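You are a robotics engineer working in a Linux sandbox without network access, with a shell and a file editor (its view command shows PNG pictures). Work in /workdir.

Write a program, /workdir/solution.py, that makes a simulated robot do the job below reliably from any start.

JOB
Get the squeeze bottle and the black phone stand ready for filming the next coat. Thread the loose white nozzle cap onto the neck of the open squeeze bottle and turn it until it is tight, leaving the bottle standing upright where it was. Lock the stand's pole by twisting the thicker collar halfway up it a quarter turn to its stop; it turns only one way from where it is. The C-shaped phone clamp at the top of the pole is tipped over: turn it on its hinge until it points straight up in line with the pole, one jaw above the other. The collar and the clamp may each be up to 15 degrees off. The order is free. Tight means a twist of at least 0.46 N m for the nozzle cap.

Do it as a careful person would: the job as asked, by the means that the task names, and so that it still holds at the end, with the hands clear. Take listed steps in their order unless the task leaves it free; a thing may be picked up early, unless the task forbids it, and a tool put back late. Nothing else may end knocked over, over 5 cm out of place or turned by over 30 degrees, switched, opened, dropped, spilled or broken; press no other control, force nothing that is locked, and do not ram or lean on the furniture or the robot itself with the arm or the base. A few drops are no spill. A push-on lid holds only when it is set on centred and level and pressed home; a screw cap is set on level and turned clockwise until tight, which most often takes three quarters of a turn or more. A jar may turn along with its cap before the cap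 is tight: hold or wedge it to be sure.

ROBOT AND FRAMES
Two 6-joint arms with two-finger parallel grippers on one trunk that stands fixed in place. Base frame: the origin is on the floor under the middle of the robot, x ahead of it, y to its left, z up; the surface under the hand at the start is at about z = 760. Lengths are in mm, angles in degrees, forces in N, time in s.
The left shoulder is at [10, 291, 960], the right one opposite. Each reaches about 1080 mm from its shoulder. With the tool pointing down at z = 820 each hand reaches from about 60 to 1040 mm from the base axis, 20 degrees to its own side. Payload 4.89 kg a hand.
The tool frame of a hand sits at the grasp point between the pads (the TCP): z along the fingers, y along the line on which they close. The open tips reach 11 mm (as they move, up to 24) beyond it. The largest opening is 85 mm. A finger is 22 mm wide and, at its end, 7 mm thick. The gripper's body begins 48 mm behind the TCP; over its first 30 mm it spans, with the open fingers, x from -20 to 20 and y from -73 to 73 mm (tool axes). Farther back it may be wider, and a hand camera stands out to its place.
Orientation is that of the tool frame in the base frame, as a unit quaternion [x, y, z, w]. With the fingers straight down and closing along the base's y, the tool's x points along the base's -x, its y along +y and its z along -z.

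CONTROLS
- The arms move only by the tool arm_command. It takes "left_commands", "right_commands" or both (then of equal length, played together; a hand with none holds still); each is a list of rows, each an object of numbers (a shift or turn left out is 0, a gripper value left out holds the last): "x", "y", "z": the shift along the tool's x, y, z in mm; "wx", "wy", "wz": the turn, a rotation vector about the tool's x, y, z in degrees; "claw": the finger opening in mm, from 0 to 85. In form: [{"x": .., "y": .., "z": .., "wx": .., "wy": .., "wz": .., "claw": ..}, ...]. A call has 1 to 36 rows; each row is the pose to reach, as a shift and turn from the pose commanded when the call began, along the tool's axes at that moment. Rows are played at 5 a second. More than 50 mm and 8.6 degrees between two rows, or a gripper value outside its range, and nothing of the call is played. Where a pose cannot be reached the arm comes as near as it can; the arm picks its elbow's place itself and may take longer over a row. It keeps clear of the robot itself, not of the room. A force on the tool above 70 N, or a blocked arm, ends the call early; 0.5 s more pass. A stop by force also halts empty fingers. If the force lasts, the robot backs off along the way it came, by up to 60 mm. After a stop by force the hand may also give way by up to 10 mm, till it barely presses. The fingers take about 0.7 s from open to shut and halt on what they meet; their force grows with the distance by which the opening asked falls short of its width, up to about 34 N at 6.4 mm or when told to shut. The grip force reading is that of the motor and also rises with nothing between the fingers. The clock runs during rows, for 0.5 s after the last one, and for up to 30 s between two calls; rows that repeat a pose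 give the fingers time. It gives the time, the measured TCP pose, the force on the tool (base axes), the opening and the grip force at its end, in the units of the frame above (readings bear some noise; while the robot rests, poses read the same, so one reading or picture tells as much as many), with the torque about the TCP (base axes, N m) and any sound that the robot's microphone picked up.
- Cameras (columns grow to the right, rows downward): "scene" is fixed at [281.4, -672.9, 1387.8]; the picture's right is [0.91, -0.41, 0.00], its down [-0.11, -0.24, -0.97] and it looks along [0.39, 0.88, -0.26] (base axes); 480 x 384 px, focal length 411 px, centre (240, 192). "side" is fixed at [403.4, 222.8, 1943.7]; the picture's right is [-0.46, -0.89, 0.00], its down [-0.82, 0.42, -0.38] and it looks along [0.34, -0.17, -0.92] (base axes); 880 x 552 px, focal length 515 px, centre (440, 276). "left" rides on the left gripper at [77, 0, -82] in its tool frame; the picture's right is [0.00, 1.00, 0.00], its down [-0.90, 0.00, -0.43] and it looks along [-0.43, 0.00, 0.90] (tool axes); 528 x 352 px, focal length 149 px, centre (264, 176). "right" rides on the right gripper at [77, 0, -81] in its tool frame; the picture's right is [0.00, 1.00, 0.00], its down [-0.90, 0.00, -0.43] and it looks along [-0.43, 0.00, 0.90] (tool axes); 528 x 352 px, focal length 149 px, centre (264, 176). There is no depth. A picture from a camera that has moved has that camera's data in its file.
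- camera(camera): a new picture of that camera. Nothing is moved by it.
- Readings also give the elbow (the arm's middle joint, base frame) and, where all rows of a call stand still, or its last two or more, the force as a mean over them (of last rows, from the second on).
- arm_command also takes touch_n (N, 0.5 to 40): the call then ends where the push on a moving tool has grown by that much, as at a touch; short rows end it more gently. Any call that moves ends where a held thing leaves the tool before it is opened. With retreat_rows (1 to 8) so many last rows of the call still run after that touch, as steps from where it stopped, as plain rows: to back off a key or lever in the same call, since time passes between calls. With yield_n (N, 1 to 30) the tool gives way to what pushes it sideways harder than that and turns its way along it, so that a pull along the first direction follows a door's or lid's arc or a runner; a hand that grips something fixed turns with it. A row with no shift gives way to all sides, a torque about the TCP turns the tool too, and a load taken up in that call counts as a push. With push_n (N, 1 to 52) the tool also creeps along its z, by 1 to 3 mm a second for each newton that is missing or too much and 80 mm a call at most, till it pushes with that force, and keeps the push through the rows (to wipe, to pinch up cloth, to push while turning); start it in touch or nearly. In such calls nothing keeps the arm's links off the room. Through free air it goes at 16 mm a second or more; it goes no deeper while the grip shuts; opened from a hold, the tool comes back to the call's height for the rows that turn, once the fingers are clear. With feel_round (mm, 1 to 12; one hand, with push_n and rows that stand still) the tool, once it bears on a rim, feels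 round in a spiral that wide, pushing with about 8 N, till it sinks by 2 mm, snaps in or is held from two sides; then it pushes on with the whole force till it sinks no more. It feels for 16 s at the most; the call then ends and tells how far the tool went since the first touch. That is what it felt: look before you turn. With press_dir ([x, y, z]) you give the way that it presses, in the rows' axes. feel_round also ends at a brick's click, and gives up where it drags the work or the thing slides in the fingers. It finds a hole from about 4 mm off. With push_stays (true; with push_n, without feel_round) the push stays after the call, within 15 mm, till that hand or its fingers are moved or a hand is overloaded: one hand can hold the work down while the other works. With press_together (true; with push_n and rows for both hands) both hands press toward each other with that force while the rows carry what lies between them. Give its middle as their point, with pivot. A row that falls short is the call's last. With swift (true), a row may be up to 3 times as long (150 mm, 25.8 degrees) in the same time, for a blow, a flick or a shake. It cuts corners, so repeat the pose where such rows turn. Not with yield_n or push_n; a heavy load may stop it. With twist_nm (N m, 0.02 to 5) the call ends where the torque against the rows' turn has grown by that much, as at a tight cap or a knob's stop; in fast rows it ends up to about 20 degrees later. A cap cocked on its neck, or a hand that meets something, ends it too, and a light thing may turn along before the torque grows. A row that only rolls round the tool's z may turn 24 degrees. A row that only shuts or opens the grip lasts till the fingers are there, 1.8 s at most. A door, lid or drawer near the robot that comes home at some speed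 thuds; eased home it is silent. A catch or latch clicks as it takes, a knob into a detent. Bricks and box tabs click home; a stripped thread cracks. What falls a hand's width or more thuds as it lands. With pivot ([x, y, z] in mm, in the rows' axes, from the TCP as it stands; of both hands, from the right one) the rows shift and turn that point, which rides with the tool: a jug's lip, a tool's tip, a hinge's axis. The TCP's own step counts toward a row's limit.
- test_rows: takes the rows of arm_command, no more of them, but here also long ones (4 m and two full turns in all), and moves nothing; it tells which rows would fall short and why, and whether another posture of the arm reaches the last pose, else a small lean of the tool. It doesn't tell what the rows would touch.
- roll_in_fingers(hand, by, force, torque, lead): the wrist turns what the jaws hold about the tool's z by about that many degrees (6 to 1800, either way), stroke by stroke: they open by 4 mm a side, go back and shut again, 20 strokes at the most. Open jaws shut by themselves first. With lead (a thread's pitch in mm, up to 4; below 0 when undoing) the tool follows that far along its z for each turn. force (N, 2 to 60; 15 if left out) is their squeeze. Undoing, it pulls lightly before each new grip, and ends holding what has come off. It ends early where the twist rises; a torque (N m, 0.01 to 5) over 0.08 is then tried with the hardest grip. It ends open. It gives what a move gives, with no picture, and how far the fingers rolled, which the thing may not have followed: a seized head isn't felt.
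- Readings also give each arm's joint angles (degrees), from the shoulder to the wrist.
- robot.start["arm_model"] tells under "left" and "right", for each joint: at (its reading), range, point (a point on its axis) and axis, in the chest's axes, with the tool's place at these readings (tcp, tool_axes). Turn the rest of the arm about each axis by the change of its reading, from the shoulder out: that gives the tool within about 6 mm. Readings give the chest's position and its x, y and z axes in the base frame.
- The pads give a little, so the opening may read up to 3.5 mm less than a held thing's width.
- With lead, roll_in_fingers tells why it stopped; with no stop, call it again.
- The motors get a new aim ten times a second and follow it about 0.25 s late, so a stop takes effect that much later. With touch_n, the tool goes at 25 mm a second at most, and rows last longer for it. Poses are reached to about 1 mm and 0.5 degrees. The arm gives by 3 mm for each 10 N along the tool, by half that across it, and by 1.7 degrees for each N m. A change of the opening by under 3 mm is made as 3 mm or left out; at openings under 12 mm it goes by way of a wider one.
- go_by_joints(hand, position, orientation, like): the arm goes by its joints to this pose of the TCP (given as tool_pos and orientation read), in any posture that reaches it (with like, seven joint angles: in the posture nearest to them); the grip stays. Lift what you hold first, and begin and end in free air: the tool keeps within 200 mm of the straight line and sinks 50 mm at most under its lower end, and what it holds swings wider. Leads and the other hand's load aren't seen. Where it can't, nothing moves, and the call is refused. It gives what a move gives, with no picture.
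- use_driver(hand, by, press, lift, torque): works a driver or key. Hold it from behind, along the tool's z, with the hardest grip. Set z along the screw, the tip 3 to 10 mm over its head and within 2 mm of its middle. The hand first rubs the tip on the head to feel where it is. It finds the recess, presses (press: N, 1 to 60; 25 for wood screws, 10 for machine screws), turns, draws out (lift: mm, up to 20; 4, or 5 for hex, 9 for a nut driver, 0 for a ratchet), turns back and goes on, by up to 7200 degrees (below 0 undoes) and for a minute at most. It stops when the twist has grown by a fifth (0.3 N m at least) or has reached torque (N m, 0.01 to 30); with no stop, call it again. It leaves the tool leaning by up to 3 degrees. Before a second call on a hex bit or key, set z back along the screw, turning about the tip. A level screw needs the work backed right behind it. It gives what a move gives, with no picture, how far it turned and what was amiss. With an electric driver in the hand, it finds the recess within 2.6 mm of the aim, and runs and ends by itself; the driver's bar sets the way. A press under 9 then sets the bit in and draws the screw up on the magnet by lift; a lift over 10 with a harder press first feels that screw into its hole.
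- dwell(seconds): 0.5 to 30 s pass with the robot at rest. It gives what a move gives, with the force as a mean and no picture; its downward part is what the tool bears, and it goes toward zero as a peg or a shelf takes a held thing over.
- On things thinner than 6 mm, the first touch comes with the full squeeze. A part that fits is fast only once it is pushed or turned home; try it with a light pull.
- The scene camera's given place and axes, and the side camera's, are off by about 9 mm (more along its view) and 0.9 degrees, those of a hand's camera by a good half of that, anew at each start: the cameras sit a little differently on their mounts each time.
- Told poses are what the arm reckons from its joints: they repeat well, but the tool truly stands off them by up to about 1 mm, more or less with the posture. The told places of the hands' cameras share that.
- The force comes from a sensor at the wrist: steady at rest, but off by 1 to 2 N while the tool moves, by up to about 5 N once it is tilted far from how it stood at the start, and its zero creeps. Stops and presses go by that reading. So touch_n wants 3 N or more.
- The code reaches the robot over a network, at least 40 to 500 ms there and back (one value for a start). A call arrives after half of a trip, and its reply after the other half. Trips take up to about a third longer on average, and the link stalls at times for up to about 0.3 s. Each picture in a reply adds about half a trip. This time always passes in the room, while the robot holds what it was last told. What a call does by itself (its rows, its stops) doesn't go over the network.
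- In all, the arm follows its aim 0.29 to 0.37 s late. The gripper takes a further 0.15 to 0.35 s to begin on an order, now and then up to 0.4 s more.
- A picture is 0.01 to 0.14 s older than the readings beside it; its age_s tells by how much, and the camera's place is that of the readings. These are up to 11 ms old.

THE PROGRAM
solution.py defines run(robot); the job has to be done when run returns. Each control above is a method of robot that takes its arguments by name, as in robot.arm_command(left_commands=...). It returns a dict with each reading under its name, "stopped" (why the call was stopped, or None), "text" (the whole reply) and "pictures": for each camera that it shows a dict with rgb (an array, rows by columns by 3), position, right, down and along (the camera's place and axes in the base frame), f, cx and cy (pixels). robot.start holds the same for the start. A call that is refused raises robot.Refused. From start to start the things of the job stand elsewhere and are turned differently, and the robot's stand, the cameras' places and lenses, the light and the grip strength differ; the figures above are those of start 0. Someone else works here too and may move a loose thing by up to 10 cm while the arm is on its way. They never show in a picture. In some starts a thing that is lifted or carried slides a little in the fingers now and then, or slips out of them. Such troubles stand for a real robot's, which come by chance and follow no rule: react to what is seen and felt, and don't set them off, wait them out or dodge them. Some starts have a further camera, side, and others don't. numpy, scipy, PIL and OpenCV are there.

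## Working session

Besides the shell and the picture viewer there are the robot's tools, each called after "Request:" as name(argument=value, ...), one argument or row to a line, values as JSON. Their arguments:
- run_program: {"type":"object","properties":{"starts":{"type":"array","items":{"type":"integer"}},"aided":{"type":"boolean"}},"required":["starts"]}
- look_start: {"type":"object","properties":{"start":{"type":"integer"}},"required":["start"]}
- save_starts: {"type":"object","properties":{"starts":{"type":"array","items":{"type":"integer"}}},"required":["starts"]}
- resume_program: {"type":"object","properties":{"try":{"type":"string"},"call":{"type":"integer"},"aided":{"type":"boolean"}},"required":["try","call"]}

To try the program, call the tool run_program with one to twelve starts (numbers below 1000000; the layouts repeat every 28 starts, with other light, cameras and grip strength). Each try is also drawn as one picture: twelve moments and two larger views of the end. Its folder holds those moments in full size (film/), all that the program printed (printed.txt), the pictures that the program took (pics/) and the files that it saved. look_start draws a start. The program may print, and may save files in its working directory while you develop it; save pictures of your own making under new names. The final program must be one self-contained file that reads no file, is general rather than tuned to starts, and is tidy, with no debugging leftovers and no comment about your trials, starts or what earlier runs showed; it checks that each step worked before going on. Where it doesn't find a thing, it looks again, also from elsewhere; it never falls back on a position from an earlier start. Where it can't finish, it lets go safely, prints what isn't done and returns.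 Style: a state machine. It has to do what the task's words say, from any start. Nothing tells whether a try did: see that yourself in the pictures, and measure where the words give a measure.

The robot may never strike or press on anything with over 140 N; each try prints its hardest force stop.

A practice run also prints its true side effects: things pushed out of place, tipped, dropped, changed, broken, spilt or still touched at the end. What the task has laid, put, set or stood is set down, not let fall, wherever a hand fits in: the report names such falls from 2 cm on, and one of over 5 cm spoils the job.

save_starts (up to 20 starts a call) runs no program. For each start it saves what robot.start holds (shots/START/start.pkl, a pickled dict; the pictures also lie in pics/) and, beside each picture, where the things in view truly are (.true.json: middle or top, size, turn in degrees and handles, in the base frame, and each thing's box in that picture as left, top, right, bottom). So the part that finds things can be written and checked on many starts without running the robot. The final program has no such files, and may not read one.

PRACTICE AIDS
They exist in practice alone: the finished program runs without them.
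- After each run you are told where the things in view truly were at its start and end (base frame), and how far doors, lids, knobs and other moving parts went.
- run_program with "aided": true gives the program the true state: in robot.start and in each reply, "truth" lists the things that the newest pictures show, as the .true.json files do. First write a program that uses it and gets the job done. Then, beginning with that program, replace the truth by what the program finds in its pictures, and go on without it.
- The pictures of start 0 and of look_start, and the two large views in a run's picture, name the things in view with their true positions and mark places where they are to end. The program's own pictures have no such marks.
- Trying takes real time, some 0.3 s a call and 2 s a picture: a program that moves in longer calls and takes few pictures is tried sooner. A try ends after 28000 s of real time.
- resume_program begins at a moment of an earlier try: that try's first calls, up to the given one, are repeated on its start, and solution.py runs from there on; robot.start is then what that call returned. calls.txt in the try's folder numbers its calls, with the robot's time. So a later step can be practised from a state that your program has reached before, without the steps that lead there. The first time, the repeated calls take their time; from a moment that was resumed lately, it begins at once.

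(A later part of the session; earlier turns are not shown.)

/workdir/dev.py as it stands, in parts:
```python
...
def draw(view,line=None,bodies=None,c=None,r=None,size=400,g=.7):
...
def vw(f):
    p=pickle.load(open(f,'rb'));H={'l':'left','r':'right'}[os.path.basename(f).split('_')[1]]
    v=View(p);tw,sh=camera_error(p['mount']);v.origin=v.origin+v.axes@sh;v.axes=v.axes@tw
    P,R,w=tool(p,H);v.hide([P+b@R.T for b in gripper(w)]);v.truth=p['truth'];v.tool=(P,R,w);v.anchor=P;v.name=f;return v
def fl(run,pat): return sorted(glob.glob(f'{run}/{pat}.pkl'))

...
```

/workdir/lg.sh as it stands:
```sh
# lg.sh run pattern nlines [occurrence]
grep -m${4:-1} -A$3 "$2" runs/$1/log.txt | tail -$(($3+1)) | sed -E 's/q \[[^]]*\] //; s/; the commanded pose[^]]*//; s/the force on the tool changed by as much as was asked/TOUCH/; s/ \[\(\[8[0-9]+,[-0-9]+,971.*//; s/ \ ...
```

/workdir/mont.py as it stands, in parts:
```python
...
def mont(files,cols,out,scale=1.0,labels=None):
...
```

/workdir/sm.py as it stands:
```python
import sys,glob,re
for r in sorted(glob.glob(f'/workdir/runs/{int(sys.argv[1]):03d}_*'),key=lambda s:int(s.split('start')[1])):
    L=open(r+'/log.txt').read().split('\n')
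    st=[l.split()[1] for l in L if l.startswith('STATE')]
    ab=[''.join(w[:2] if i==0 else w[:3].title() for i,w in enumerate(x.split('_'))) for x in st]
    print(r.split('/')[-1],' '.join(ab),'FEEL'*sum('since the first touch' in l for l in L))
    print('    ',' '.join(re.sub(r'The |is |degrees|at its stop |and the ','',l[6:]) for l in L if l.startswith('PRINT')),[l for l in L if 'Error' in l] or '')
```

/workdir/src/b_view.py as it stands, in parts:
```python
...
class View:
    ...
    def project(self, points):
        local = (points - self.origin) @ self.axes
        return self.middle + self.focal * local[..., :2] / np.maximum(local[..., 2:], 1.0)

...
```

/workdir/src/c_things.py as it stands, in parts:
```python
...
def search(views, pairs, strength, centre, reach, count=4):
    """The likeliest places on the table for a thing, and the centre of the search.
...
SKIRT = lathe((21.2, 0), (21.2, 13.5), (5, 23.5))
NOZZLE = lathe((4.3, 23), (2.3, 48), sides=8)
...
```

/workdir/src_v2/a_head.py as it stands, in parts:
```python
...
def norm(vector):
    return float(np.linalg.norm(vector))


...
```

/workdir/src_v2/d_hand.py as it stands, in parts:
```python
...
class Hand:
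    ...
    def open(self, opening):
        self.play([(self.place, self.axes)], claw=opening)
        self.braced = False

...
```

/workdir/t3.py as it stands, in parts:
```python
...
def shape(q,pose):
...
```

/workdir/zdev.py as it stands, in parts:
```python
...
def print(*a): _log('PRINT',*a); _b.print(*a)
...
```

Request:
run_program(
  starts=[100,101,102,103,104,105,106,107,108,109,110,111],
)

```text
start 100: the program ran to its end; ended at 280 s after 128 calls; force stops 0; side effects: none; picture: runs/021_start100/film.png
truly, at the start (base frame, mm): squeeze bottle middle [612.0, 193.0, 842.0], turned -166.0 degrees; stand twist clutch middle [862.0, 3.0, 971.0], turned to 90.0 degrees (shut 0.0, open 90.0); phone holder middle [880.0, 14.0, 1189.0], turned to 80.0 degrees (shut 0.0, open 80.0)
truly, at the end (base frame, mm): squeeze bottle middle [610.0, 192.0, 842.0], turned -167.0 degrees; stand twist clutch middle [862.0, 3.0, 971.0], turned to 0.0 degrees (shut 0.0, open 90.0); phone holder middle [860.0, 14.0, 1207.0], turned to 0.0 degrees (shut 0.0, open 80.0); clear cup lid middle [713.0, 233.0, 933.0], turned -90.0 degrees; stand pole middle [862.0, 3.0, 1013.0], slid to -0.0 (shut 0.0, open 130.0); bottle tip cap middle [614.0, 219.0, 944.0], turned to 72.6 degrees (shut 0.0, open 100.0); phone holder jaw middle [860.0, 19.0, 1243.0], slid to -0.0 (shut 0.0, open 28.0); nozzle cap middle [610.0, 192.0, 935.0], turned -83.0 degrees; crumpled paper scrap middle [726.0, 201.0, 889.0], turned -29.0 degrees; crumpled paper scrap middle [701.0, 200.0, 888.0], turned -118.0 degrees; crumpled paper scrap middle [682.0, 219.0, 891.0], turned -8.0 degrees; crumpled paper scrap middle [742.0, 218.0, 888.0], turned -20.0 degrees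; crumpled paper scrap middle [685.0, 240.0, 891.0], turned -54.0 degrees; crumpled paper scrap middle [701.0, 255.0, 892.0], turned 116.0 degrees; crumpled paper scrap middle [689.0, 209.0, 878.0], turned -124.0 degrees; crumpled paper scrap middle [714.0, 197.0, 875.0], turned 99.0 degrees
truly, parts that move: stand twist clutch turns from 0 (shut) to 90 (open) degrees: 90 at the start, -0 to 90 on the way, 0 at the end; phone holder turns from 0 (shut) to 80 (open) degrees: 80 at the start, -0 to 80 on the way, 0 at the end; left turner arm turns from 0 (shut) to 360 (open) degrees: 0 at the start, 0 to 0 on the way, 0 at the end; right turner arm turns from 0 (shut) to 360 (open) degrees: -0 at the start, -0 to -0 on the way, -0 at the end; bottle tip cap turns from 0 (shut) to 100 (open) degrees: 72 at the start, 72 to 72.6 on the way, 72.6 at the end; stand pole slides from 0 (shut) to 130 (open) mm: 0.1 at the start, -0 to 0.1 on the way, -0 at the end; work lamp head turns from 0 (shut) to 45 (open) degrees: 0 at the start, 0 to 0 on the way, 0 at the end; phone holder jaw slides from 0 (shut) to 28 (open) mm: -0 at the start, -0 to -0 on the way, -0 at the end
The cap is tight: 0.77 N m after 355 degrees.
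The collar is at its stop after 103 degrees, and the clamp is 0 degrees off the pole.

start 101: the program ran to its end; ended at 247 s after 128 calls; force stops 0; side effects: none; picture: runs/021_start101/film.png
truly, at the start (base frame, mm): squeeze bottle middle [586.0, 205.0, 842.0], turned -4.0 degrees; stand twist clutch middle [862.0, 53.0, 971.0], turned to 90.0 degrees (shut 0.0, open 90.0); phone holder middle [880.0, 64.0, 1189.0], turned to 80.0 degrees (shut 0.0, open 80.0)
truly, at the end (base frame, mm): squeeze bottle middle [586.0, 206.0, 842.0], turned -4.0 degrees; stand twist clutch middle [861.0, 53.0, 971.0], turned to 0.1 degrees (shut 0.0, open 90.0); phone holder middle [858.0, 64.0, 1207.0], turned to 0.0 degrees (shut 0.0, open 80.0); clear cup lid middle [713.0, 283.0, 933.0], turned -90.0 degrees; stand pole middle [860.0, 53.0, 1013.0], slid to 0.0 (shut 0.0, open 130.0); bottle tip cap middle [589.0, 233.0, 944.0], turned to 72.5 degrees (shut 0.0, open 100.0); phone holder jaw middle [858.0, 70.0, 1243.0], slid to -0.0 (shut 0.0, open 28.0); nozzle cap middle [586.0, 206.0, 935.0], turned -82.0 degrees; crumpled paper scrap middle [726.0, 251.0, 889.0], turned -29.0 degrees; crumpled paper scrap middle [701.0, 249.0, 888.0], turned -118.0 degrees; crumpled paper scrap middle [742.0, 267.0, 888.0], turned -20.0 degrees; crumpled paper scrap middle [701.0, 305.0, 892.0], turned 116.0 degrees; crumpled paper scrap middle [725.0, 308.0, 888.0], turned -142.0 degrees; crumpled paper scrap middle [745.0, 282.0, 878.0], turned -160.0 degrees; crumpled paper scrap middle [714.0, 281.0, 869.0], turned 163.0 degrees; crumpled paper scrap middle [736.0, 302.0, 875.0], turned 160.0 degrees
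truly, parts that move: stand twist clutch turns from 0 (shut) to 90 (open) degrees: 90 at the start, -0 to 90 on the way, 0.1 at the end; phone holder turns from 0 (shut) to 80 (open) degrees: 80 at the start, 0 to 80 on the way, 0 at the end; bottle tip cap turns from 0 (shut) to 100 (open) degrees: 72 at the start, 72 to 72.5 on the way, 72.5 at the end; left turner arm turns from 0 (shut) to 360 (open) degrees: 0 at the start, 0 to 0 on the way, 0 at the end; right turner arm turns from 0 (shut) to 360 (open) degrees: -0 at the start, -0 to -0 on the way, -0 at the end; stand pole slides from 0 (shut) to 130 (open) mm: 0.1 at the start, 0 to 0.4 on the way, 0 at the end; work lamp head turns from 0 (shut) to 45 (open) degrees: 0 at the start, 0 to 0 on the way, 0 at the end; heat gun button slides from 0 (shut) to 2 (open) mm: -0 at the start, -0 to -0 on the way, -0 at the end
The cap is tight: 0.74 N m after 354 degrees.
The collar is at its stop after 103 degrees, and the clamp is 0 degrees off the pole.

start 102: the program ran to its end; ended at 300 s after 133 calls; force stops 0; side effects: none; picture: runs/021_start102/film.png
truly, at the start (base frame, mm): squeeze bottle middle [752.0, 64.0, 842.0], turned -140.0 degrees; stand twist clutch middle [912.0, 3.0, 971.0], turned to 90.0 degrees (shut 0.0, open 90.0); phone holder middle [930.0, 14.0, 1189.0], turned to 80.0 degrees (shut 0.0, open 80.0)
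truly, at the end (base frame, mm): squeeze bottle middle [752.0, 64.0, 842.0], turned -140.0 degrees; stand twist clutch middle [909.0, 1.0, 971.0], turned to 0.0 degrees (shut 0.0, open 90.0); phone holder middle [907.0, 12.0, 1208.0], turned to -0.0 degrees (shut 0.0, open 80.0); bottle tip cap middle [755.0, 91.0, 944.0], turned to 72.7 degrees (shut 0.0, open 100.0); clear cup lid middle [763.0, 233.0, 933.0], turned -90.0 degrees; stand pole middle [909.0, 1.0, 1013.0], slid to 0.8 (shut 0.0, open 130.0); phone holder jaw middle [907.0, 18.0, 1243.0], slid to -0.0 (shut 0.0, open 28.0); nozzle cap middle [752.0, 64.0, 935.0], turned -82.0 degrees; crumpled paper scrap middle [776.0, 201.0, 889.0], turned -29.0 degrees; crumpled paper scrap middle [751.0, 199.0, 888.0], turned -118.0 degrees; crumpled paper scrap middle [732.0, 219.0, 891.0], turned -8.0 degrees; crumpled paper scrap middle [792.0, 217.0, 888.0], turned -20.0 degrees; crumpled paper scrap middle [735.0, 240.0, 891.0], turned -54.0 degrees; crumpled paper scrap middle [751.0, 255.0, 892.0], turned 116.0 degrees; crumpled paper scrap middle [764.0, 197.0, 875.0], turned 99.0 degrees; crumpled paper scrap middle [775.0, 258.0, 888.0], turned -142.0 degrees
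truly, parts that move: stand twist clutch turns from 0 (shut) to 90 (open) degrees: 90 at the start, -0 to 90 on the way, 0 at the end; phone holder turns from 0 (shut) to 80 (open) degrees: 80 at the start, -0 to 80 on the way, -0 at the end; bottle tip cap turns from 0 (shut) to 100 (open) degrees: 72 at the start, 72 to 72.7 on the way, 72.7 at the end; left turner arm turns from 0 (shut) to 360 (open) degrees: 0 at the start, 0 to 0 on the way, 0 at the end; right turner arm turns from 0 (shut) to 360 (open) degrees: -0 at the start, -0 to -0 on the way, -0 at the end; stand pole slides from 0 (shut) to 130 (open) mm: 0.1 at the start, -0 to 1.5 on the way, 0.8 at the end; work lamp head turns from 0 (shut) to 45 (open) degrees: 0 at the start, 0 to 0 on the way, 0 at the end; phone holder jaw slides from 0 (shut) to 28 (open) mm: -0 at the start, -0 to -0 on the way, -0 at the end
The cap is tight: 0.76 N m after 354 degrees.
The collar is at its stop after 104 degrees, and the clamp is 1 degrees off the pole.

start 103: the program ran to its end; ended at 244 s after 127 calls; force stops 0; side effects: none; picture: runs/021_start103/film.png
truly, at the start (base frame, mm): squeeze bottle middle [610.0, 131.0, 842.0], turned 103.0 degrees; stand twist clutch middle [862.0, 53.0, 971.0], turned to 90.0 degrees (shut 0.0, open 90.0); phone holder middle [880.0, 64.0, 1189.0], turned to 80.0 degrees (shut 0.0, open 80.0)
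truly, at the end (base frame, mm): squeeze bottle middle [609.0, 132.0, 842.0], turned 105.0 degrees; stand twist clutch middle [859.0, 53.0, 971.0], turned to 0.4 degrees (shut 0.0, open 90.0); phone holder middle [857.0, 64.0, 1209.0], turned to 0.0 degrees (shut 0.0, open 80.0); clear cup lid middle [713.0, 283.0, 933.0], turned -90.0 degrees; bottle tip cap middle [612.0, 159.0, 944.0], turned to 72.5 degrees (shut 0.0, open 100.0); stand pole middle [859.0, 53.0, 1015.0], slid to 2.1 (shut 0.0, open 130.0); phone holder jaw middle [856.0, 69.0, 1245.0], slid to -0.0 (shut 0.0, open 28.0); nozzle cap middle [609.0, 132.0, 935.0], turned -84.0 degrees; crumpled paper scrap middle [701.0, 249.0, 888.0], turned -118.0 degrees; crumpled paper scrap middle [726.0, 251.0, 889.0], turned -29.0 degrees; crumpled paper scrap middle [682.0, 269.0, 891.0], turned -8.0 degrees; crumpled paper scrap middle [689.0, 259.0, 878.0], turned -124.0 degrees; crumpled paper scrap middle [714.0, 247.0, 875.0], turned 99.0 degrees; crumpled paper scrap middle [736.0, 256.0, 874.0], turned 176.0 degrees; steel drying cup middle [713.0, 279.0, 848.0], turned -90.0 degrees; left turner arm middle [552.0, -221.0, 858.0], turned to 0.0 degrees (shut 0.0, open 360.0)
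truly, parts that move: stand twist clutch turns from 0 (shut) to 90 (open) degrees: 90 at the start, -0 to 90 on the way, 0.4 at the end; phone holder turns from 0 (shut) to 80 (open) degrees: 80 at the start, -0 to 80 on the way, 0 at the end; bottle tip cap turns from 0 (shut) to 100 (open) degrees: 72 at the start, 72 to 72.5 on the way, 72.5 at the end; left turner arm turns from 0 (shut) to 360 (open) degrees: 0 at the start, 0 to 0 on the way, 0 at the end; right turner arm turns from 0 (shut) to 360 (open) degrees: -0 at the start, -0 to -0 on the way, -0 at the end; stand pole slides from 0 (shut) to 130 (open) mm: 0.1 at the start, 0 to 2.8 on the way, 2.1 at the end; work lamp head turns from 0 (shut) to 45 (open) degrees: 0 at the start, 0 to 0 on the way, 0 at the end; heat gun button slides from 0 (shut) to 2 (open) mm: -0 at the start, -0 to -0 on the way, -0 at the end
The cap is tight: 0.75 N m after 355 degrees.
The collar is at its stop after 102 degrees, and the clamp is 1 degrees off the pole.

start 104: the program ran to its end; ended at 258 s after 127 calls; force stops 0; side effects: none; picture: runs/021_start104/film.png
truly, at the start (base frame, mm): squeeze bottle middle [663.0, 128.0, 842.0], turned -116.0 degrees; stand twist clutch middle [862.0, 53.0, 971.0], turned to 90.0 degrees (shut 0.0, open 90.0); phone holder middle [880.0, 64.0, 1189.0], turned to 80.0 degrees (shut 0.0, open 80.0)
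truly, at the end (base frame, mm): squeeze bottle middle [663.0, 127.0, 842.0], turned -117.0 degrees; stand twist clutch middle [861.0, 53.0, 971.0], turned to 0.0 degrees (shut 0.0, open 90.0); phone holder middle [858.0, 64.0, 1207.0], turned to -0.0 degrees (shut 0.0, open 80.0); bottle tip cap middle [666.0, 155.0, 944.0], turned to 72.5 degrees (shut 0.0, open 100.0); clear cup lid middle [713.0, 283.0, 933.0], turned -90.0 degrees; stand pole middle [860.0, 53.0, 1013.0], slid to 0.2 (shut 0.0, open 130.0); phone holder jaw middle [858.0, 70.0, 1243.0], slid to -0.0 (shut 0.0, open 28.0); nozzle cap middle [663.0, 127.0, 935.0], turned -83.0 degrees; crumpled paper scrap middle [726.0, 251.0, 889.0], turned -29.0 degrees; crumpled paper scrap middle [701.0, 250.0, 888.0], turned -118.0 degrees; crumpled paper scrap middle [682.0, 269.0, 891.0], turned -8.0 degrees; crumpled paper scrap middle [742.0, 268.0, 888.0], turned -20.0 degrees; crumpled paper scrap middle [685.0, 290.0, 891.0], turned -54.0 degrees; crumpled paper scrap middle [701.0, 305.0, 892.0], turned 116.0 degrees; crumpled paper scrap middle [689.0, 259.0, 878.0], turned -124.0 degrees; crumpled paper scrap middle [714.0, 247.0, 875.0], turned 99.0 degrees
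truly, parts that move: stand twist clutch turns from 0 (shut) to 90 (open) degrees: 90 at the start, -0 to 90 on the way, 0 at the end; phone holder turns from 0 (shut) to 80 (open) degrees: 80 at the start, -0 to 80 on the way, -0 at the end; left turner arm turns from 0 (shut) to 360 (open) degrees: 0 at the start, 0 to 0 on the way, 0 at the end; right turner arm turns from 0 (shut) to 360 (open) degrees: -0 at the start, -0 to -0 on the way, -0 at the end; bottle tip cap turns from 0 (shut) to 100 (open) degrees: 72 at the start, 72 to 72.5 on the way, 72.5 at the end; stand pole slides from 0 (shut) to 130 (open) mm: 0.1 at the start, -0 to 1 on the way, 0.2 at the end; work lamp head turns from 0 (shut) to 45 (open) degrees: 0 at the start, 0 to 0 on the way, 0 at the end; phone holder jaw slides from 0 (shut) to 28 (open) mm: -0 at the start, -0 to -0 on the way, -0 at the end
The cap is tight: 0.77 N m after 354 degrees.
The collar is at its stop after 96 degrees, and the clamp is 1 degrees off the pole.

start 105: the program ran to its end; ended at 499 s after 222 calls; force stops 0; side effects: none; picture: runs/021_start105/film.png
truly, at the start (base frame, mm): squeeze bottle middle [692.0, 76.0, 842.0], turned 18.0 degrees; stand twist clutch middle [912.0, 3.0, 971.0], turned to 90.0 degrees (shut 0.0, open 90.0); phone holder middle [930.0, 14.0, 1189.0], turned to 80.0 degrees (shut 0.0, open 80.0)
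truly, at the end (base frame, mm): squeeze bottle middle [692.0, 75.0, 842.0], turned 17.0 degrees; stand twist clutch middle [910.0, 3.0, 971.0], turned to 0.0 degrees (shut 0.0, open 90.0); phone holder middle [908.0, 14.0, 1208.0], turned to 0.2 degrees (shut 0.0, open 80.0); clear cup lid middle [763.0, 233.0, 933.0], turned -90.0 degrees; stand pole middle [910.0, 3.0, 1014.0], slid to 1.0 (shut 0.0, open 130.0); phone holder jaw middle [908.0, 20.0, 1244.0], slid to -0.0 (shut 0.0, open 28.0); bottle tip cap middle [676.0, 53.0, 944.0], turned to 73.8 degrees (shut 0.0, open 100.0); nozzle cap middle [692.0, 75.0, 935.0], turned 69.0 degrees; crumpled paper scrap middle [776.0, 201.0, 889.0], turned -29.0 degrees; crumpled paper scrap middle [751.0, 199.0, 888.0], turned -118.0 degrees; crumpled paper scrap middle [732.0, 219.0, 891.0], turned -8.0 degrees; crumpled paper scrap middle [735.0, 240.0, 891.0], turned -54.0 degrees; crumpled paper scrap middle [739.0, 209.0, 878.0], turned -124.0 degrees; crumpled paper scrap middle [764.0, 197.0, 875.0], turned 99.0 degrees; crumpled paper scrap middle [786.0, 206.0, 874.0], turned 176.0 degrees; crumpled paper scrap middle [732.0, 229.0, 876.0], turned -133.0 degrees
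truly, parts that move: stand twist clutch turns from 0 (shut) to 90 (open) degrees: 90 at the start, -0 to 90 on the way, 0 at the end; phone holder turns from 0 (shut) to 80 (open) degrees: 80 at the start, -0 to 80 on the way, 0.2 at the end; bottle tip cap turns from 0 (shut) to 100 (open) degrees: 72 at the start, 72 to 73.8 on the way, 73.8 at the end; left turner arm turns from 0 (shut) to 360 (open) degrees: 0 at the start, 0 to 0 on the way, 0 at the end; right turner arm turns from 0 (shut) to 360 (open) degrees: -0 at the start, -0 to -0 on the way, -0 at the end; stand pole slides from 0 (shut) to 130 (open) mm: 0.1 at the start, -0 to 1.4 on the way, 1 at the end; work lamp head turns from 0 (shut) to 45 (open) degrees: 0 at the start, 0 to 0 on the way, 0 at the end; phone holder jaw slides from 0 (shut) to 28 (open) mm: -0 at the start, -0 to -0 on the way, -0 at the end
The cap is tight: 0.85 N m after 384 degrees.
The collar is at its stop after 97 degrees, and the clamp is 1 degrees off the pole.

start 106: the program ran to its end; ended at 246 s after 127 calls; force stops 0; side effects: none; picture: runs/021_start106/film.png
truly, at the start (base frame, mm): squeeze bottle middle [658.0, 124.0, 842.0], turned -71.0 degrees; stand twist clutch middle [862.0, 53.0, 971.0], turned to 90.0 degrees (shut 0.0, open 90.0); phone holder middle [880.0, 64.0, 1189.0], turned to 80.0 degrees (shut 0.0, open 80.0)
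truly, at the end (base frame, mm): squeeze bottle middle [658.0, 126.0, 842.0], turned -73.0 degrees; stand twist clutch middle [860.0, 53.0, 971.0], turned to 0.0 degrees (shut 0.0, open 90.0); phone holder middle [858.0, 65.0, 1207.0], turned to 0.2 degrees (shut 0.0, open 80.0); bottle tip cap middle [662.0, 153.0, 944.0], turned to 72.5 degrees (shut 0.0, open 100.0); clear cup lid middle [713.0, 283.0, 933.0], turned -90.0 degrees; stand pole middle [860.0, 53.0, 1013.0], slid to 0.3 (shut 0.0, open 130.0); phone holder jaw middle [858.0, 70.0, 1243.0], slid to -0.0 (shut 0.0, open 28.0); nozzle cap middle [658.0, 126.0, 935.0], turned -85.0 degrees; crumpled paper scrap middle [726.0, 251.0, 889.0], turned -29.0 degrees; crumpled paper scrap middle [701.0, 249.0, 888.0], turned -118.0 degrees; crumpled paper scrap middle [682.0, 269.0, 891.0], turned -8.0 degrees; crumpled paper scrap middle [689.0, 259.0, 878.0], turned -124.0 degrees; crumpled paper scrap middle [714.0, 247.0, 875.0], turned 99.0 degrees; crumpled paper scrap middle [710.0, 273.0, 849.0], turned 134.0 degrees; steel drying cup middle [713.0, 279.0, 848.0], turned -90.0 degrees; left turner arm middle [552.0, -221.0, 858.0], turned to 0.0 degrees (shut 0.0, open 360.0)
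truly, parts that move: stand twist clutch turns from 0 (shut) to 90 (open) degrees: 90 at the start, -0 to 90 on the way, 0 at the end; phone holder turns from 0 (shut) to 80 (open) degrees: 80 at the start, 0 to 80 on the way, 0.2 at the end; bottle tip cap turns from 0 (shut) to 100 (open) degrees: 72 at the start, 72 to 72.5 on the way, 72.5 at the end; left turner arm turns from 0 (shut) to 360 (open) degrees: 0 at the start, 0 to 0 on the way, 0 at the end; right turner arm turns from 0 (shut) to 360 (open) degrees: -0 at the start, -0 to -0 on the way, -0 at the end; stand pole slides from 0 (shut) to 130 (open) mm: 0.1 at the start, -0 to 0.9 on the way, 0.3 at the end; work lamp head turns from 0 (shut) to 45 (open) degrees: 0 at the start, 0 to 0 on the way, 0 at the end; heat gun button slides from 0 (shut) to 2 (open) mm: -0 at the start, -0 to -0 on the way, -0 at the end
The cap is tight: 0.76 N m after 358 degrees.
The collar is at its stop after 97 degrees, and the clamp is 1 degrees off the pole.

start 107: the program ran to its end; ended at 264 s after 127 calls; force stops 0; side effects: none; picture: runs/021_start107/film.png
truly, at the start (base frame, mm): squeeze bottle middle [715.0, 91.0, 842.0], turned -89.0 degrees; stand twist clutch middle [862.0, 3.0, 971.0], turned to 90.0 degrees (shut 0.0, open 90.0); phone holder middle [880.0, 14.0, 1189.0], turned to 80.0 degrees (shut 0.0, open 80.0)
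truly, at the end (base frame, mm): squeeze bottle middle [716.0, 91.0, 842.0], turned -89.0 degrees; stand twist clutch middle [860.0, 3.0, 971.0], turned to 2.4 degrees (shut 0.0, open 90.0); phone holder middle [858.0, 14.0, 1208.0], turned to 0.1 degrees (shut 0.0, open 80.0); bottle tip cap middle [719.0, 118.0, 944.0], turned to 72.5 degrees (shut 0.0, open 100.0); clear cup lid middle [713.0, 233.0, 933.0], turned -90.0 degrees; nozzle cap middle [716.0, 91.0, 935.0], turned -82.0 degrees; stand pole middle [860.0, 3.0, 1013.0], slid to 0.9 (shut 0.0, open 130.0); phone holder jaw middle [858.0, 20.0, 1244.0], slid to -0.0 (shut 0.0, open 28.0); crumpled paper scrap middle [726.0, 201.0, 889.0], turned -29.0 degrees; crumpled paper scrap middle [701.0, 199.0, 888.0], turned -118.0 degrees; crumpled paper scrap middle [682.0, 219.0, 891.0], turned -8.0 degrees; crumpled paper scrap middle [689.0, 209.0, 878.0], turned -124.0 degrees; crumpled paper scrap middle [714.0, 197.0, 875.0], turned 99.0 degrees; crumpled paper scrap middle [736.0, 206.0, 874.0], turned 176.0 degrees; crumpled paper scrap middle [682.0, 229.0, 876.0], turned -133.0 degrees; crumpled paper scrap middle [710.0, 223.0, 849.0], turned 134.0 degrees
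truly, parts that move: stand twist clutch turns from 0 (shut) to 90 (open) degrees: 90 at the start, 1 to 90 on the way, 2.4 at the end; phone holder turns from 0 (shut) to 80 (open) degrees: 80 at the start, -0 to 80 on the way, 0.1 at the end; bottle tip cap turns from 0 (shut) to 100 (open) degrees: 72 at the start, 72 to 72.5 on the way, 72.5 at the end; left turner arm turns from 0 (shut) to 360 (open) degrees: 0 at the start, 0 to 0 on the way, 0 at the end; right turner arm turns from 0 (shut) to 360 (open) degrees: -0 at the start, -0 to -0 on the way, -0 at the end; stand pole slides from 0 (shut) to 130 (open) mm: 0.1 at the start, 0 to 1.5 on the way, 0.9 at the end; work lamp head turns from 0 (shut) to 45 (open) degrees: 0 at the start, 0 to 0 on the way, 0 at the end; heat gun button slides from 0 (shut) to 2 (open) mm: -0 at the start, -0 to -0 on the way, -0 at the end
The cap is tight: 0.71 N m after 354 degrees.
The collar is at its stop after 93 degrees, and the clamp is 1 degrees off the pole.

start 108: the program ran to its end; ended at 280 s after 128 calls; force stops 0; side effects: none; picture: runs/021_start108/film.png
truly, at the start (base frame, mm): squeeze bottle middle [622.0, 203.0, 842.0], turned -154.0 degrees; stand twist clutch middle [862.0, 103.0, 971.0], turned to 90.0 degrees (shut 0.0, open 90.0); phone holder middle [880.0, 114.0, 1189.0], turned to 80.0 degrees (shut 0.0, open 80.0)
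truly, at the end (base frame, mm): squeeze bottle middle [623.0, 201.0, 842.0], turned -155.0 degrees; stand twist clutch middle [862.0, 103.0, 971.0], turned to 0.0 degrees (shut 0.0, open 90.0); phone holder middle [859.0, 114.0, 1207.0], turned to 0.2 degrees (shut 0.0, open 80.0); bottle tip cap middle [628.0, 228.0, 944.0], turned to 72.6 degrees (shut 0.0, open 100.0); clear cup lid middle [713.0, 333.0, 933.0], turned -90.0 degrees; stand pole middle [861.0, 103.0, 1013.0], slid to 0.0 (shut 0.0, open 130.0); phone holder jaw middle [859.0, 119.0, 1243.0], slid to -0.0 (shut 0.0, open 28.0); nozzle cap middle [623.0, 201.0, 935.0], turned -85.0 degrees; crumpled paper scrap middle [726.0, 301.0, 889.0], turned -29.0 degrees; crumpled paper scrap middle [701.0, 299.0, 888.0], turned -118.0 degrees; crumpled paper scrap middle [682.0, 319.0, 891.0], turned -8.0 degrees; crumpled paper scrap middle [742.0, 317.0, 888.0], turned -20.0 degrees; crumpled paper scrap middle [685.0, 340.0, 891.0], turned -54.0 degrees; crumpled paper scrap middle [701.0, 355.0, 892.0], turned 116.0 degrees; crumpled paper scrap middle [689.0, 309.0, 878.0], turned -124.0 degrees; crumpled paper scrap middle [725.0, 358.0, 888.0], turned -142.0 degrees
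truly, parts that move: stand twist clutch turns from 0 (shut) to 90 (open) degrees: 90 at the start, -0 to 90 on the way, 0 at the end; phone holder turns from 0 (shut) to 80 (open) degrees: 80 at the start, -0 to 80 on the way, 0.2 at the end; bottle tip cap turns from 0 (shut) to 100 (open) degrees: 72 at the start, 72 to 72.6 on the way, 72.6 at the end; left turner arm turns from 0 (shut) to 360 (open) degrees: 0 at the start, 0 to 0 on the way, 0 at the end; right turner arm turns from 0 (shut) to 360 (open) degrees: -0 at the start, -0 to -0 on the way, -0 at the end; work lamp head turns from 0 (shut) to 45 (open) degrees: 0 at the start, 0 to 0 on the way, 0 at the end; stand pole slides from 0 (shut) to 130 (open) mm: 0.1 at the start, -0 to 0.6 on the way, 0 at the end; phone holder jaw slides from 0 (shut) to 28 (open) mm: -0 at the start, -0 to -0 on the way, -0 at the end
The cap is tight: 0.84 N m after 358 degrees.
The collar is at its stop after 97 degrees, and the clamp is 0 degrees off the pole.

start 109: the program ran to its end; ended at 310 s after 128 calls; force stops 0; side effects: none; picture: runs/021_start109/film.png
truly, at the start (base frame, mm): squeeze bottle middle [613.0, 230.0, 842.0], turned -8.0 degrees; stand twist clutch middle [862.0, 53.0, 971.0], turned to 90.0 degrees (shut 0.0, open 90.0); phone holder middle [880.0, 64.0, 1189.0], turned to 80.0 degrees (shut 0.0, open 80.0)
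truly, at the end (base frame, mm): squeeze bottle middle [613.0, 231.0, 842.0], turned -8.0 degrees; stand twist clutch middle [860.0, 54.0, 971.0], turned to 0.2 degrees (shut 0.0, open 90.0); phone holder middle [858.0, 65.0, 1208.0], turned to 0.1 degrees (shut 0.0, open 80.0); clear cup lid middle [713.0, 283.0, 933.0], turned -90.0 degrees; bottle tip cap middle [615.0, 258.0, 944.0], turned to 72.6 degrees (shut 0.0, open 100.0); stand pole middle [860.0, 54.0, 1014.0], slid to 1.3 (shut 0.0, open 130.0); phone holder jaw middle [858.0, 70.0, 1244.0], slid to -0.0 (shut 0.0, open 28.0); nozzle cap middle [613.0, 231.0, 935.0], turned -82.0 degrees; crumpled paper scrap middle [726.0, 251.0, 889.0], turned -29.0 degrees; crumpled paper scrap middle [701.0, 250.0, 888.0], turned -118.0 degrees; crumpled paper scrap middle [682.0, 269.0, 891.0], turned -8.0 degrees; crumpled paper scrap middle [742.0, 268.0, 888.0], turned -20.0 degrees; crumpled paper scrap middle [685.0, 290.0, 891.0], turned -54.0 degrees; crumpled paper scrap middle [701.0, 305.0, 892.0], turned 116.0 degrees; crumpled paper scrap middle [689.0, 259.0, 878.0], turned -124.0 degrees; crumpled paper scrap middle [714.0, 247.0, 875.0], turned 99.0 degrees
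truly, parts that move: stand twist clutch turns from 0 (shut) to 90 (open) degrees: 90 at the start, -0 to 90 on the way, 0.2 at the end; phone holder turns from 0 (shut) to 80 (open) degrees: 80 at the start, 0 to 80 on the way, 0.1 at the end; left turner arm turns from 0 (shut) to 360 (open) degrees: 0 at the start, 0 to 0 on the way, 0 at the end; right turner arm turns from 0 (shut) to 360 (open) degrees: -0 at the start, -0 to -0 on the way, -0 at the end; bottle tip cap turns from 0 (shut) to 100 (open) degrees: 72 at the start, 72 to 72.6 on the way, 72.6 at the end; stand pole slides from 0 (shut) to 130 (open) mm: 0.1 at the start, 0 to 1.5 on the way, 1.3 at the end; work lamp head turns from 0 (shut) to 45 (open) degrees: 0 at the start, 0 to 0 on the way, 0 at the end; phone holder jaw slides from 0 (shut) to 28 (open) mm: -0 at the start, -0 to -0 on the way, -0 at the end
The cap is tight: 0.75 N m after 354 degrees.
The collar is at its stop after 103 degrees, and the clamp is 0 degrees off the pole.

start 110: the program ran to its end; ended at 286 s after 128 calls; force stops 0; side effects: none; picture: runs/021_start110/film.png
truly, at the start (base frame, mm): squeeze bottle middle [691.0, 172.0, 842.0], turned -107.0 degrees; stand twist clutch middle [862.0, 53.0, 971.0], turned to 90.0 degrees (shut 0.0, open 90.0); phone holder middle [880.0, 64.0, 1189.0], turned to 80.0 degrees (shut 0.0, open 80.0)
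truly, at the end (base frame, mm): squeeze bottle middle [692.0, 171.0, 842.0], turned -108.0 degrees; stand twist clutch middle [861.0, 52.0, 971.0], turned to 0.0 degrees (shut 0.0, open 90.0); phone holder middle [859.0, 63.0, 1207.0], turned to -0.0 degrees (shut 0.0, open 80.0); nozzle cap middle [692.0, 171.0, 935.0], turned -87.0 degrees; clear cup lid middle [713.0, 283.0, 933.0], turned -90.0 degrees; stand pole middle [861.0, 52.0, 1013.0], slid to -0.0 (shut 0.0, open 130.0); phone holder jaw middle [859.0, 69.0, 1243.0], slid to -0.0 (shut 0.0, open 28.0); crumpled paper scrap middle [726.0, 251.0, 889.0], turned -29.0 degrees; crumpled paper scrap middle [701.0, 249.0, 888.0], turned -118.0 degrees; crumpled paper scrap middle [682.0, 269.0, 891.0], turned -8.0 degrees; crumpled paper scrap middle [742.0, 267.0, 888.0], turned -20.0 degrees; crumpled paper scrap middle [685.0, 290.0, 891.0], turned -54.0 degrees; crumpled paper scrap middle [701.0, 305.0, 892.0], turned 116.0 degrees; crumpled paper scrap middle [725.0, 308.0, 888.0], turned -142.0 degrees; crumpled paper scrap middle [745.0, 282.0, 878.0], turned -160.0 degrees; crumpled paper scrap middle [714.0, 281.0, 869.0], turned 163.0 degrees
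truly, parts that move: stand twist clutch turns from 0 (shut) to 90 (open) degrees: 90 at the start, -0 to 90 on the way, 0 at the end; phone holder turns from 0 (shut) to 80 (open) degrees: 80 at the start, -0 to 80 on the way, -0 at the end; bottle tip cap turns from 0 (shut) to 100 (open) degrees: 72 at the start, 72 to 72.6 on the way, 72.6 at the end; left turner arm turns from 0 (shut) to 360 (open) degrees: 0 at the start, 0 to 0 on the way, 0 at the end; right turner arm turns from 0 (shut) to 360 (open) degrees: -0 at the start, -0 to -0 on the way, -0 at the end; stand pole slides from 0 (shut) to 130 (open) mm: 0.1 at the start, -0 to 0.1 on the way, -0 at the end; work lamp head turns from 0 (shut) to 45 (open) degrees: 0 at the start, 0 to 0 on the way, 0 at the end; phone holder jaw slides from 0 (shut) to 28 (open) mm: -0 at the start, -0 to -0 on the way, -0 at the end
The cap is tight: 0.83 N m after 359 degrees.
The collar is at its stop after 97 degrees, and the clamp is 0 degrees off the pole.

start 111: the program ran to its end; ended at 274 s after 128 calls; force stops 0; side effects: none; picture: runs/021_start111/film.png
truly, at the start (base frame, mm): squeeze bottle middle [611.0, 275.0, 842.0], turned -99.0 degrees; stand twist clutch middle [862.0, 3.0, 971.0], turned to 90.0 degrees (shut 0.0, open 90.0); phone holder middle [880.0, 14.0, 1189.0], turned to 80.0 degrees (shut 0.0, open 80.0)
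truly, at the end (base frame, mm): squeeze bottle middle [610.0, 276.0, 842.0], turned -99.0 degrees; stand twist clutch middle [858.0, 6.0, 971.0], turned to 0.3 degrees (shut 0.0, open 90.0); phone holder middle [855.0, 17.0, 1209.0], turned to 0.1 degrees (shut 0.0, open 80.0); clear cup lid middle [713.0, 233.0, 933.0], turned -90.0 degrees; stand pole middle [857.0, 6.0, 1014.0], slid to 1.7 (shut 0.0, open 130.0); phone holder jaw middle [856.0, 22.0, 1244.0], slid to -0.0 (shut 0.0, open 28.0); crumpled paper scrap middle [726.0, 201.0, 889.0], turned -29.0 degrees; crumpled paper scrap middle [701.0, 199.0, 888.0], turned -118.0 degrees; crumpled paper scrap middle [682.0, 219.0, 891.0], turned -8.0 degrees; bottle tip cap middle [613.0, 304.0, 944.0], turned to 72.6 degrees (shut 0.0, open 100.0); nozzle cap middle [610.0, 276.0, 935.0], turned -83.0 degrees; crumpled paper scrap middle [742.0, 217.0, 888.0], turned -20.0 degrees; crumpled paper scrap middle [685.0, 240.0, 891.0], turned -54.0 degrees; crumpled paper scrap middle [701.0, 255.0, 892.0], turned 116.0 degrees; crumpled paper scrap middle [725.0, 258.0, 888.0], turned -142.0 degrees; crumpled paper scrap middle [745.0, 232.0, 878.0], turned -160.0 degrees
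truly, parts that move: stand twist clutch turns from 0 (shut) to 90 (open) degrees: 90 at the start, -0 to 90 on the way, 0.3 at the end; phone holder turns from 0 (shut) to 80 (open) degrees: 80 at the start, -0 to 80 on the way, 0.1 at the end; bottle tip cap turns from 0 (shut) to 100 (open) degrees: 72 at the start, 72 to 72.6 on the way, 72.6 at the end; left turner arm turns from 0 (shut) to 360 (open) degrees: 0 at the start, 0 to 0 on the way, 0 at the end; right turner arm turns from 0 (shut) to 360 (open) degrees: -0 at the start, -0 to -0 on the way, -0 at the end; stand pole slides from 0 (shut) to 130 (open) mm: 0.1 at the start, -0 to 2.2 on the way, 1.7 at the end; work lamp head turns from 0 (shut) to 45 (open) degrees: 0 at the start, 0 to 0 on the way, 0 at the end; phone holder jaw slides from 0 (shut) to 28 (open) mm: -0 at the start, -0 to -0 on the way, -0 at the end
The cap is tight: 0.74 N m after 354 degrees.
The collar is at its stop after 103 degrees, and the clamp is 0 degrees off the pole.
```

```bash
cd /workdir && python sm.py 21 | grep -E "start10[25]"; cat > audit.py <<'E'
import sys,glob,re,collections,numpy as np
mx=collections.defaultdict(lambda:(0,''));sup=collections.defaultdict(list)
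for r in [r for n in sys.argv[1:] for r in glob.glob(f'runs/{int(n):03d}_*')]:
    st='cal'
    for l in open(r+'/log.txt'):
        if l.startswith('STATE'): st=l.split()[1]
        m=re.search(r' F (\[.*?\]).*\| o (\[.*?\])',l)
        if m: mx[st]=max(mx[st],(round(max(np.linalg.norm(eval(g)) for g in m.groups())),r[14:]))
        if 'heard' in l or 'left the tool' in l: print(r[14:],st,l[l.index("['" if "['" in l else '["'):][:70].strip())
        m=re.match(r'FIND (\w+) .* \[([\d.]+)[\d.,]*\] [\d.]+s',l)
        if m: sup[st,m[1]].append(float(m[2]))
        m=re.match(r'FIND fit_mount .*\] ([\d.]+) \[',l)
        if m: sup[st,'mount'].append(float(m[1]))
print(' '.join(f'{k}:{v[0]}N@{v[1]}' for k,v in mx.items()))
for k,v in sup.items(): print(k,len(v),sorted(v)[:5])
E
python audit.py 21; python -c "
import cv2;a=cv2.imread('runs/021_start105/film.png');print(a.shape);cv2.imwrite('v/a.png',cv2.resize(a,None,fx=1100/a.shape[1],fy=1100/a.shape[1],interpolation=cv2.INTER_AREA))"
```

```text
021_start102 fiBot fiCap viCap piCap caCap hoBot seCap seCap stThr reCap scCap tiCap reBot faSta fiSta viSta hoCol hoCla raCla loCol loCol loCol reSta viSta FEELFEEL
021_start105 fiBot fiCap viCap piCap caCap fiCap viCap riCap viCap piCap caCap fiCap viCap riCap viCap piCap caCap hoBot seCap stThr reCap scCap reCap scCap tiCap reBot faSta fiSta viSta hoCol hoCla raCla loCol loCol loCol reSta viSta FEEL
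105 carry_cap ['stopped in row 9 (left hand): the held thing left the tool; the comm
105 carry_cap ['heard: thud','stopped in row 5 (left hand): the held thing left the
cal:6N@101 find_bottle:7N@101 find_cap:7N@104 view_cap:6N@109 pick_cap:7N@104 carry_cap:6N@104 hold_bottle:6N@101 seat_cap:9N@100 start_thread:10N@111 regrip_cap:6N@101 screw_cap:6N@101 tighten_cap:6N@109 release_bottle:7N@101 face_stand:7N@105 find_stand:7N@105 view_stand:8N@105 hold_collar:9N@103 hold_clamp:10N@103 raise_clamp:8N@110 lock_collar:10N@101 release_stand:7N@108 right_cap:4N@105
('cal', 'mount') 24 [0.86, 0.87, 0.9, 0.9, 0.91]
('find_bottle', 'find_bottle') 12 [0.75, 0.77, 0.8, 0.81, 0.84]
('view_cap', 'find_tether') 14 [0.97, 0.97, 0.97, 0.97, 0.99]
('hold_bottle', 'find_bottle') 36 [0.77, 0.77, 0.78, 0.78, 0.79]
('hold_bottle', 'find_seam') 12 [0.68, 0.69, 0.72, 0.75, 0.75]
('release_bottle', 'find_bottle') 12 [0.66, 0.69, 0.69, 0.7, 0.74]
('find_stand', 'find_pole') 12 [0.98, 0.98, 0.99, 0.99, 0.99]
('view_stand', 'find_pole') 24 [0.95, 0.96, 0.96, 0.96, 0.96]
('hold_collar', 'find_pole') 24 [0.98, 0.99, 0.99, 0.99, 0.99]
('view_cap', 'find_cap') 2 [0.95, 1.0]
(1000, 1280, 3)
```

View /workdir/v/a.png

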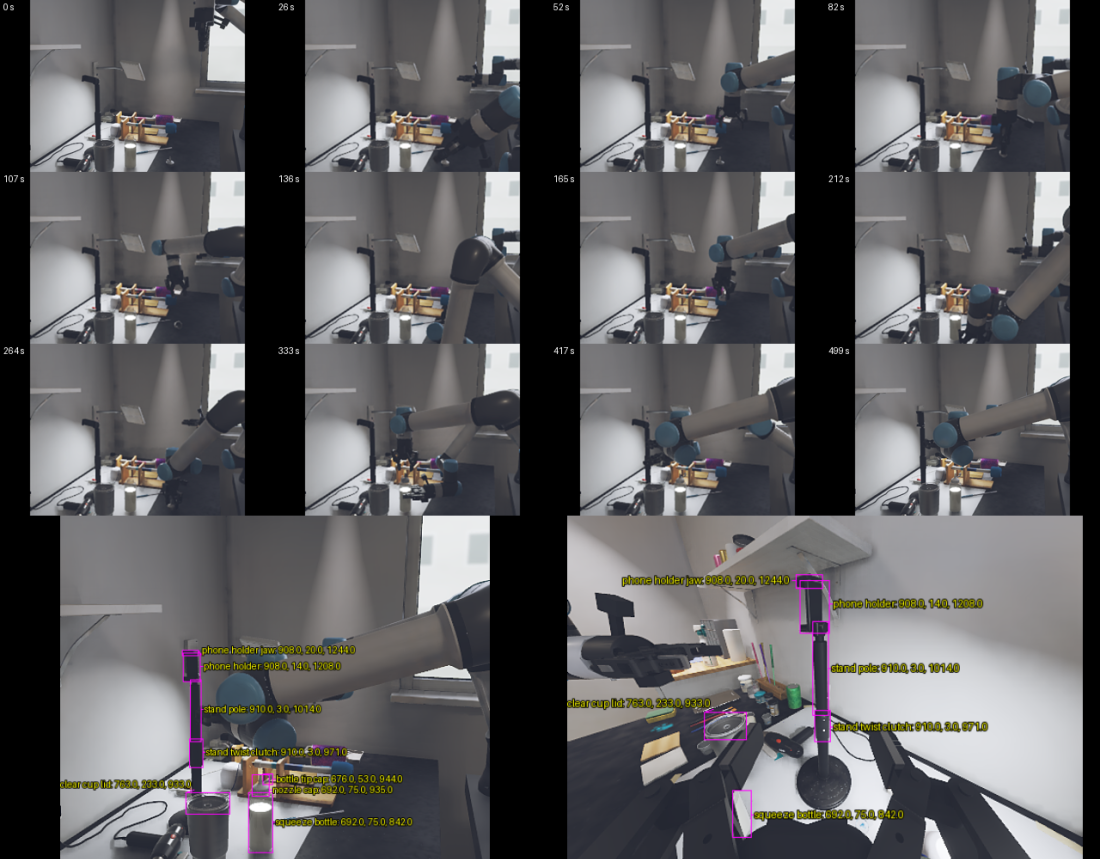

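```bash
cd /workdir && grep -E "FIND find_(seam|bottle)" runs/021_start102/log.txt | cut -c1-70; W=190 sh lg.sh 021_start102 "STATE seat_cap" 14 | sed -E 's/ T \[[^]]*\]//; s/\| o [^ ]* [^ ]* [^ ]* //'; W=190 sh lg.sh 021_start105 "STATE seat_cap" 7 | sed -E 's/ T \[[^]]*\]//; s/\| o [^ ]* [^ ]* [^ ]* //'; cat > t10.py <<'E'
from dev import *
ims=[];lab=[]
for r in (100,102,105):
    f=fl(f'runs/021_start{r}','*_l_hold_bottle')[-1];v=vw(f);P,R,w=v.tool
    foot=P+24.5*R[:,2]
    ims.append(draw(v,bodies=[foot+SKIRT,foot+NOZZLE],c=v.project(P),r=45,size=300,g=1));lab.append(str(r))
mont(ims,3,'v/a.png',1,lab)
E
python t10.py
```

```text
FIND find_bottle [750.   66.4 760. ]  [0.87,0.39,0.37,0.36,0.27,0.25] 
FIND find_bottle [754.4  65.9 760. ]  [0.94,0.8,0.79,0.77,0.67,0.65,0.
FIND find_bottle [753.2  66.4 760. ]  [0.77,0.76,0.74,0.72,0.71,0.35] 
FIND find_bottle [752.9  65.1 760. ]  [0.78,0.77,0.76,0.31,0.3,0.27] 0
FIND find_seam [753.5  65.7 760. ]  [0.75,0.74] 0.1s
FIND find_bottle [751.7  65.4 760. ]  [0.81,0.8,0.35,0.34,0.26,0.15] 0
STATE seat_cap
   48 l 96.2 [753.7,65.2,962.3] F [-0.2,0,-0.2] w 42.1 27.6 
   49 l 97.6 [753.7,65.2,954.9] F [-0.2,-0.2,-0.2] w 42.1 27.7 
   50 l 100.0 [753.5,65.5,948] F [0.6,-0.3,0.9] w 42.1 27.5 ["@ 8: TOUCH]
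   51 l 117.5 [754.2,63.7,947.9] F [0.7,3.2,6.3] w 42.1 27.1 ['the left tool went since the first touch: [0.6,-1.7,0.1]']
   52 l 118.8 [753.1,62.4,959] F [0.3,-0.5,-0.6] w 42.1 28.1 
STATE seat_cap
   53 l 120.0 [752.1,57.8,962.9] F [0.2,-0.2,-0.1] w 42.1 27.7 
   54 l 121.7 [751.1,58.9,954.5] F [-0.1,0,-0.3] w 42.1 27.1 
   55 l 124.0 [751,58.7,948] F [0.1,-0.5,0.6] w 42.1 27.8 ["@ 8: TOUCH]
   56 l 131.1 [752.2,61.6,939.4] F [-0.5,-0.7,1.1] w 42.1 27.6 ['the left tool went since the first touch: [1,2.7,-8.4]','@ 3: it sank and be
STATE start_thread
   57 l 136.6 [752.1,63.5,937.8] F [-1.2,5.2,5.5] w 42.1 27.9 
   58 l 138.6 [751.9,63.1,937.8] F [-1,2.2,-0.9] w 42.1 28.3 ["@ 6: TOUCH]
   59 l 139.8 [752.1,62.6,937.8] F [-1.2,3.2,-0.2] w 42.1 27.8 
STATE seat_cap
   135 l 293.7 [692.8,75.7,962.2] F [-0.6,-0.3,1.1] w 42.1 24.5 
   136 l 295.2 [692.5,75.7,954.6] F [-1.1,-0.1,1.3] w 42.1 24.9 
   137 l 297.5 [692.7,75.8,947.8] F [-1.2,-0.1,1.8] w 42.1 25.2 ["@ 8: TOUCH]
   138 l 315.7 [693.3,74.7,938.8] F [-0.9,-0.7,1.3] w 42.1 24.4 ['the left tool went since the first touch: [0.6,-1.3,-8.5]','@ 3: it sank a
STATE start_thread
   139 l 321.1 [692.1,75.8,935.4] F [-1.5,2.6,3.5] w 42.1 24.5 
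   140 l 322.9 [692.2,75.8,935.4] F [-1,1.4,-0.2] w 42.1 24.6 ["@ 6: TOUCH]
```

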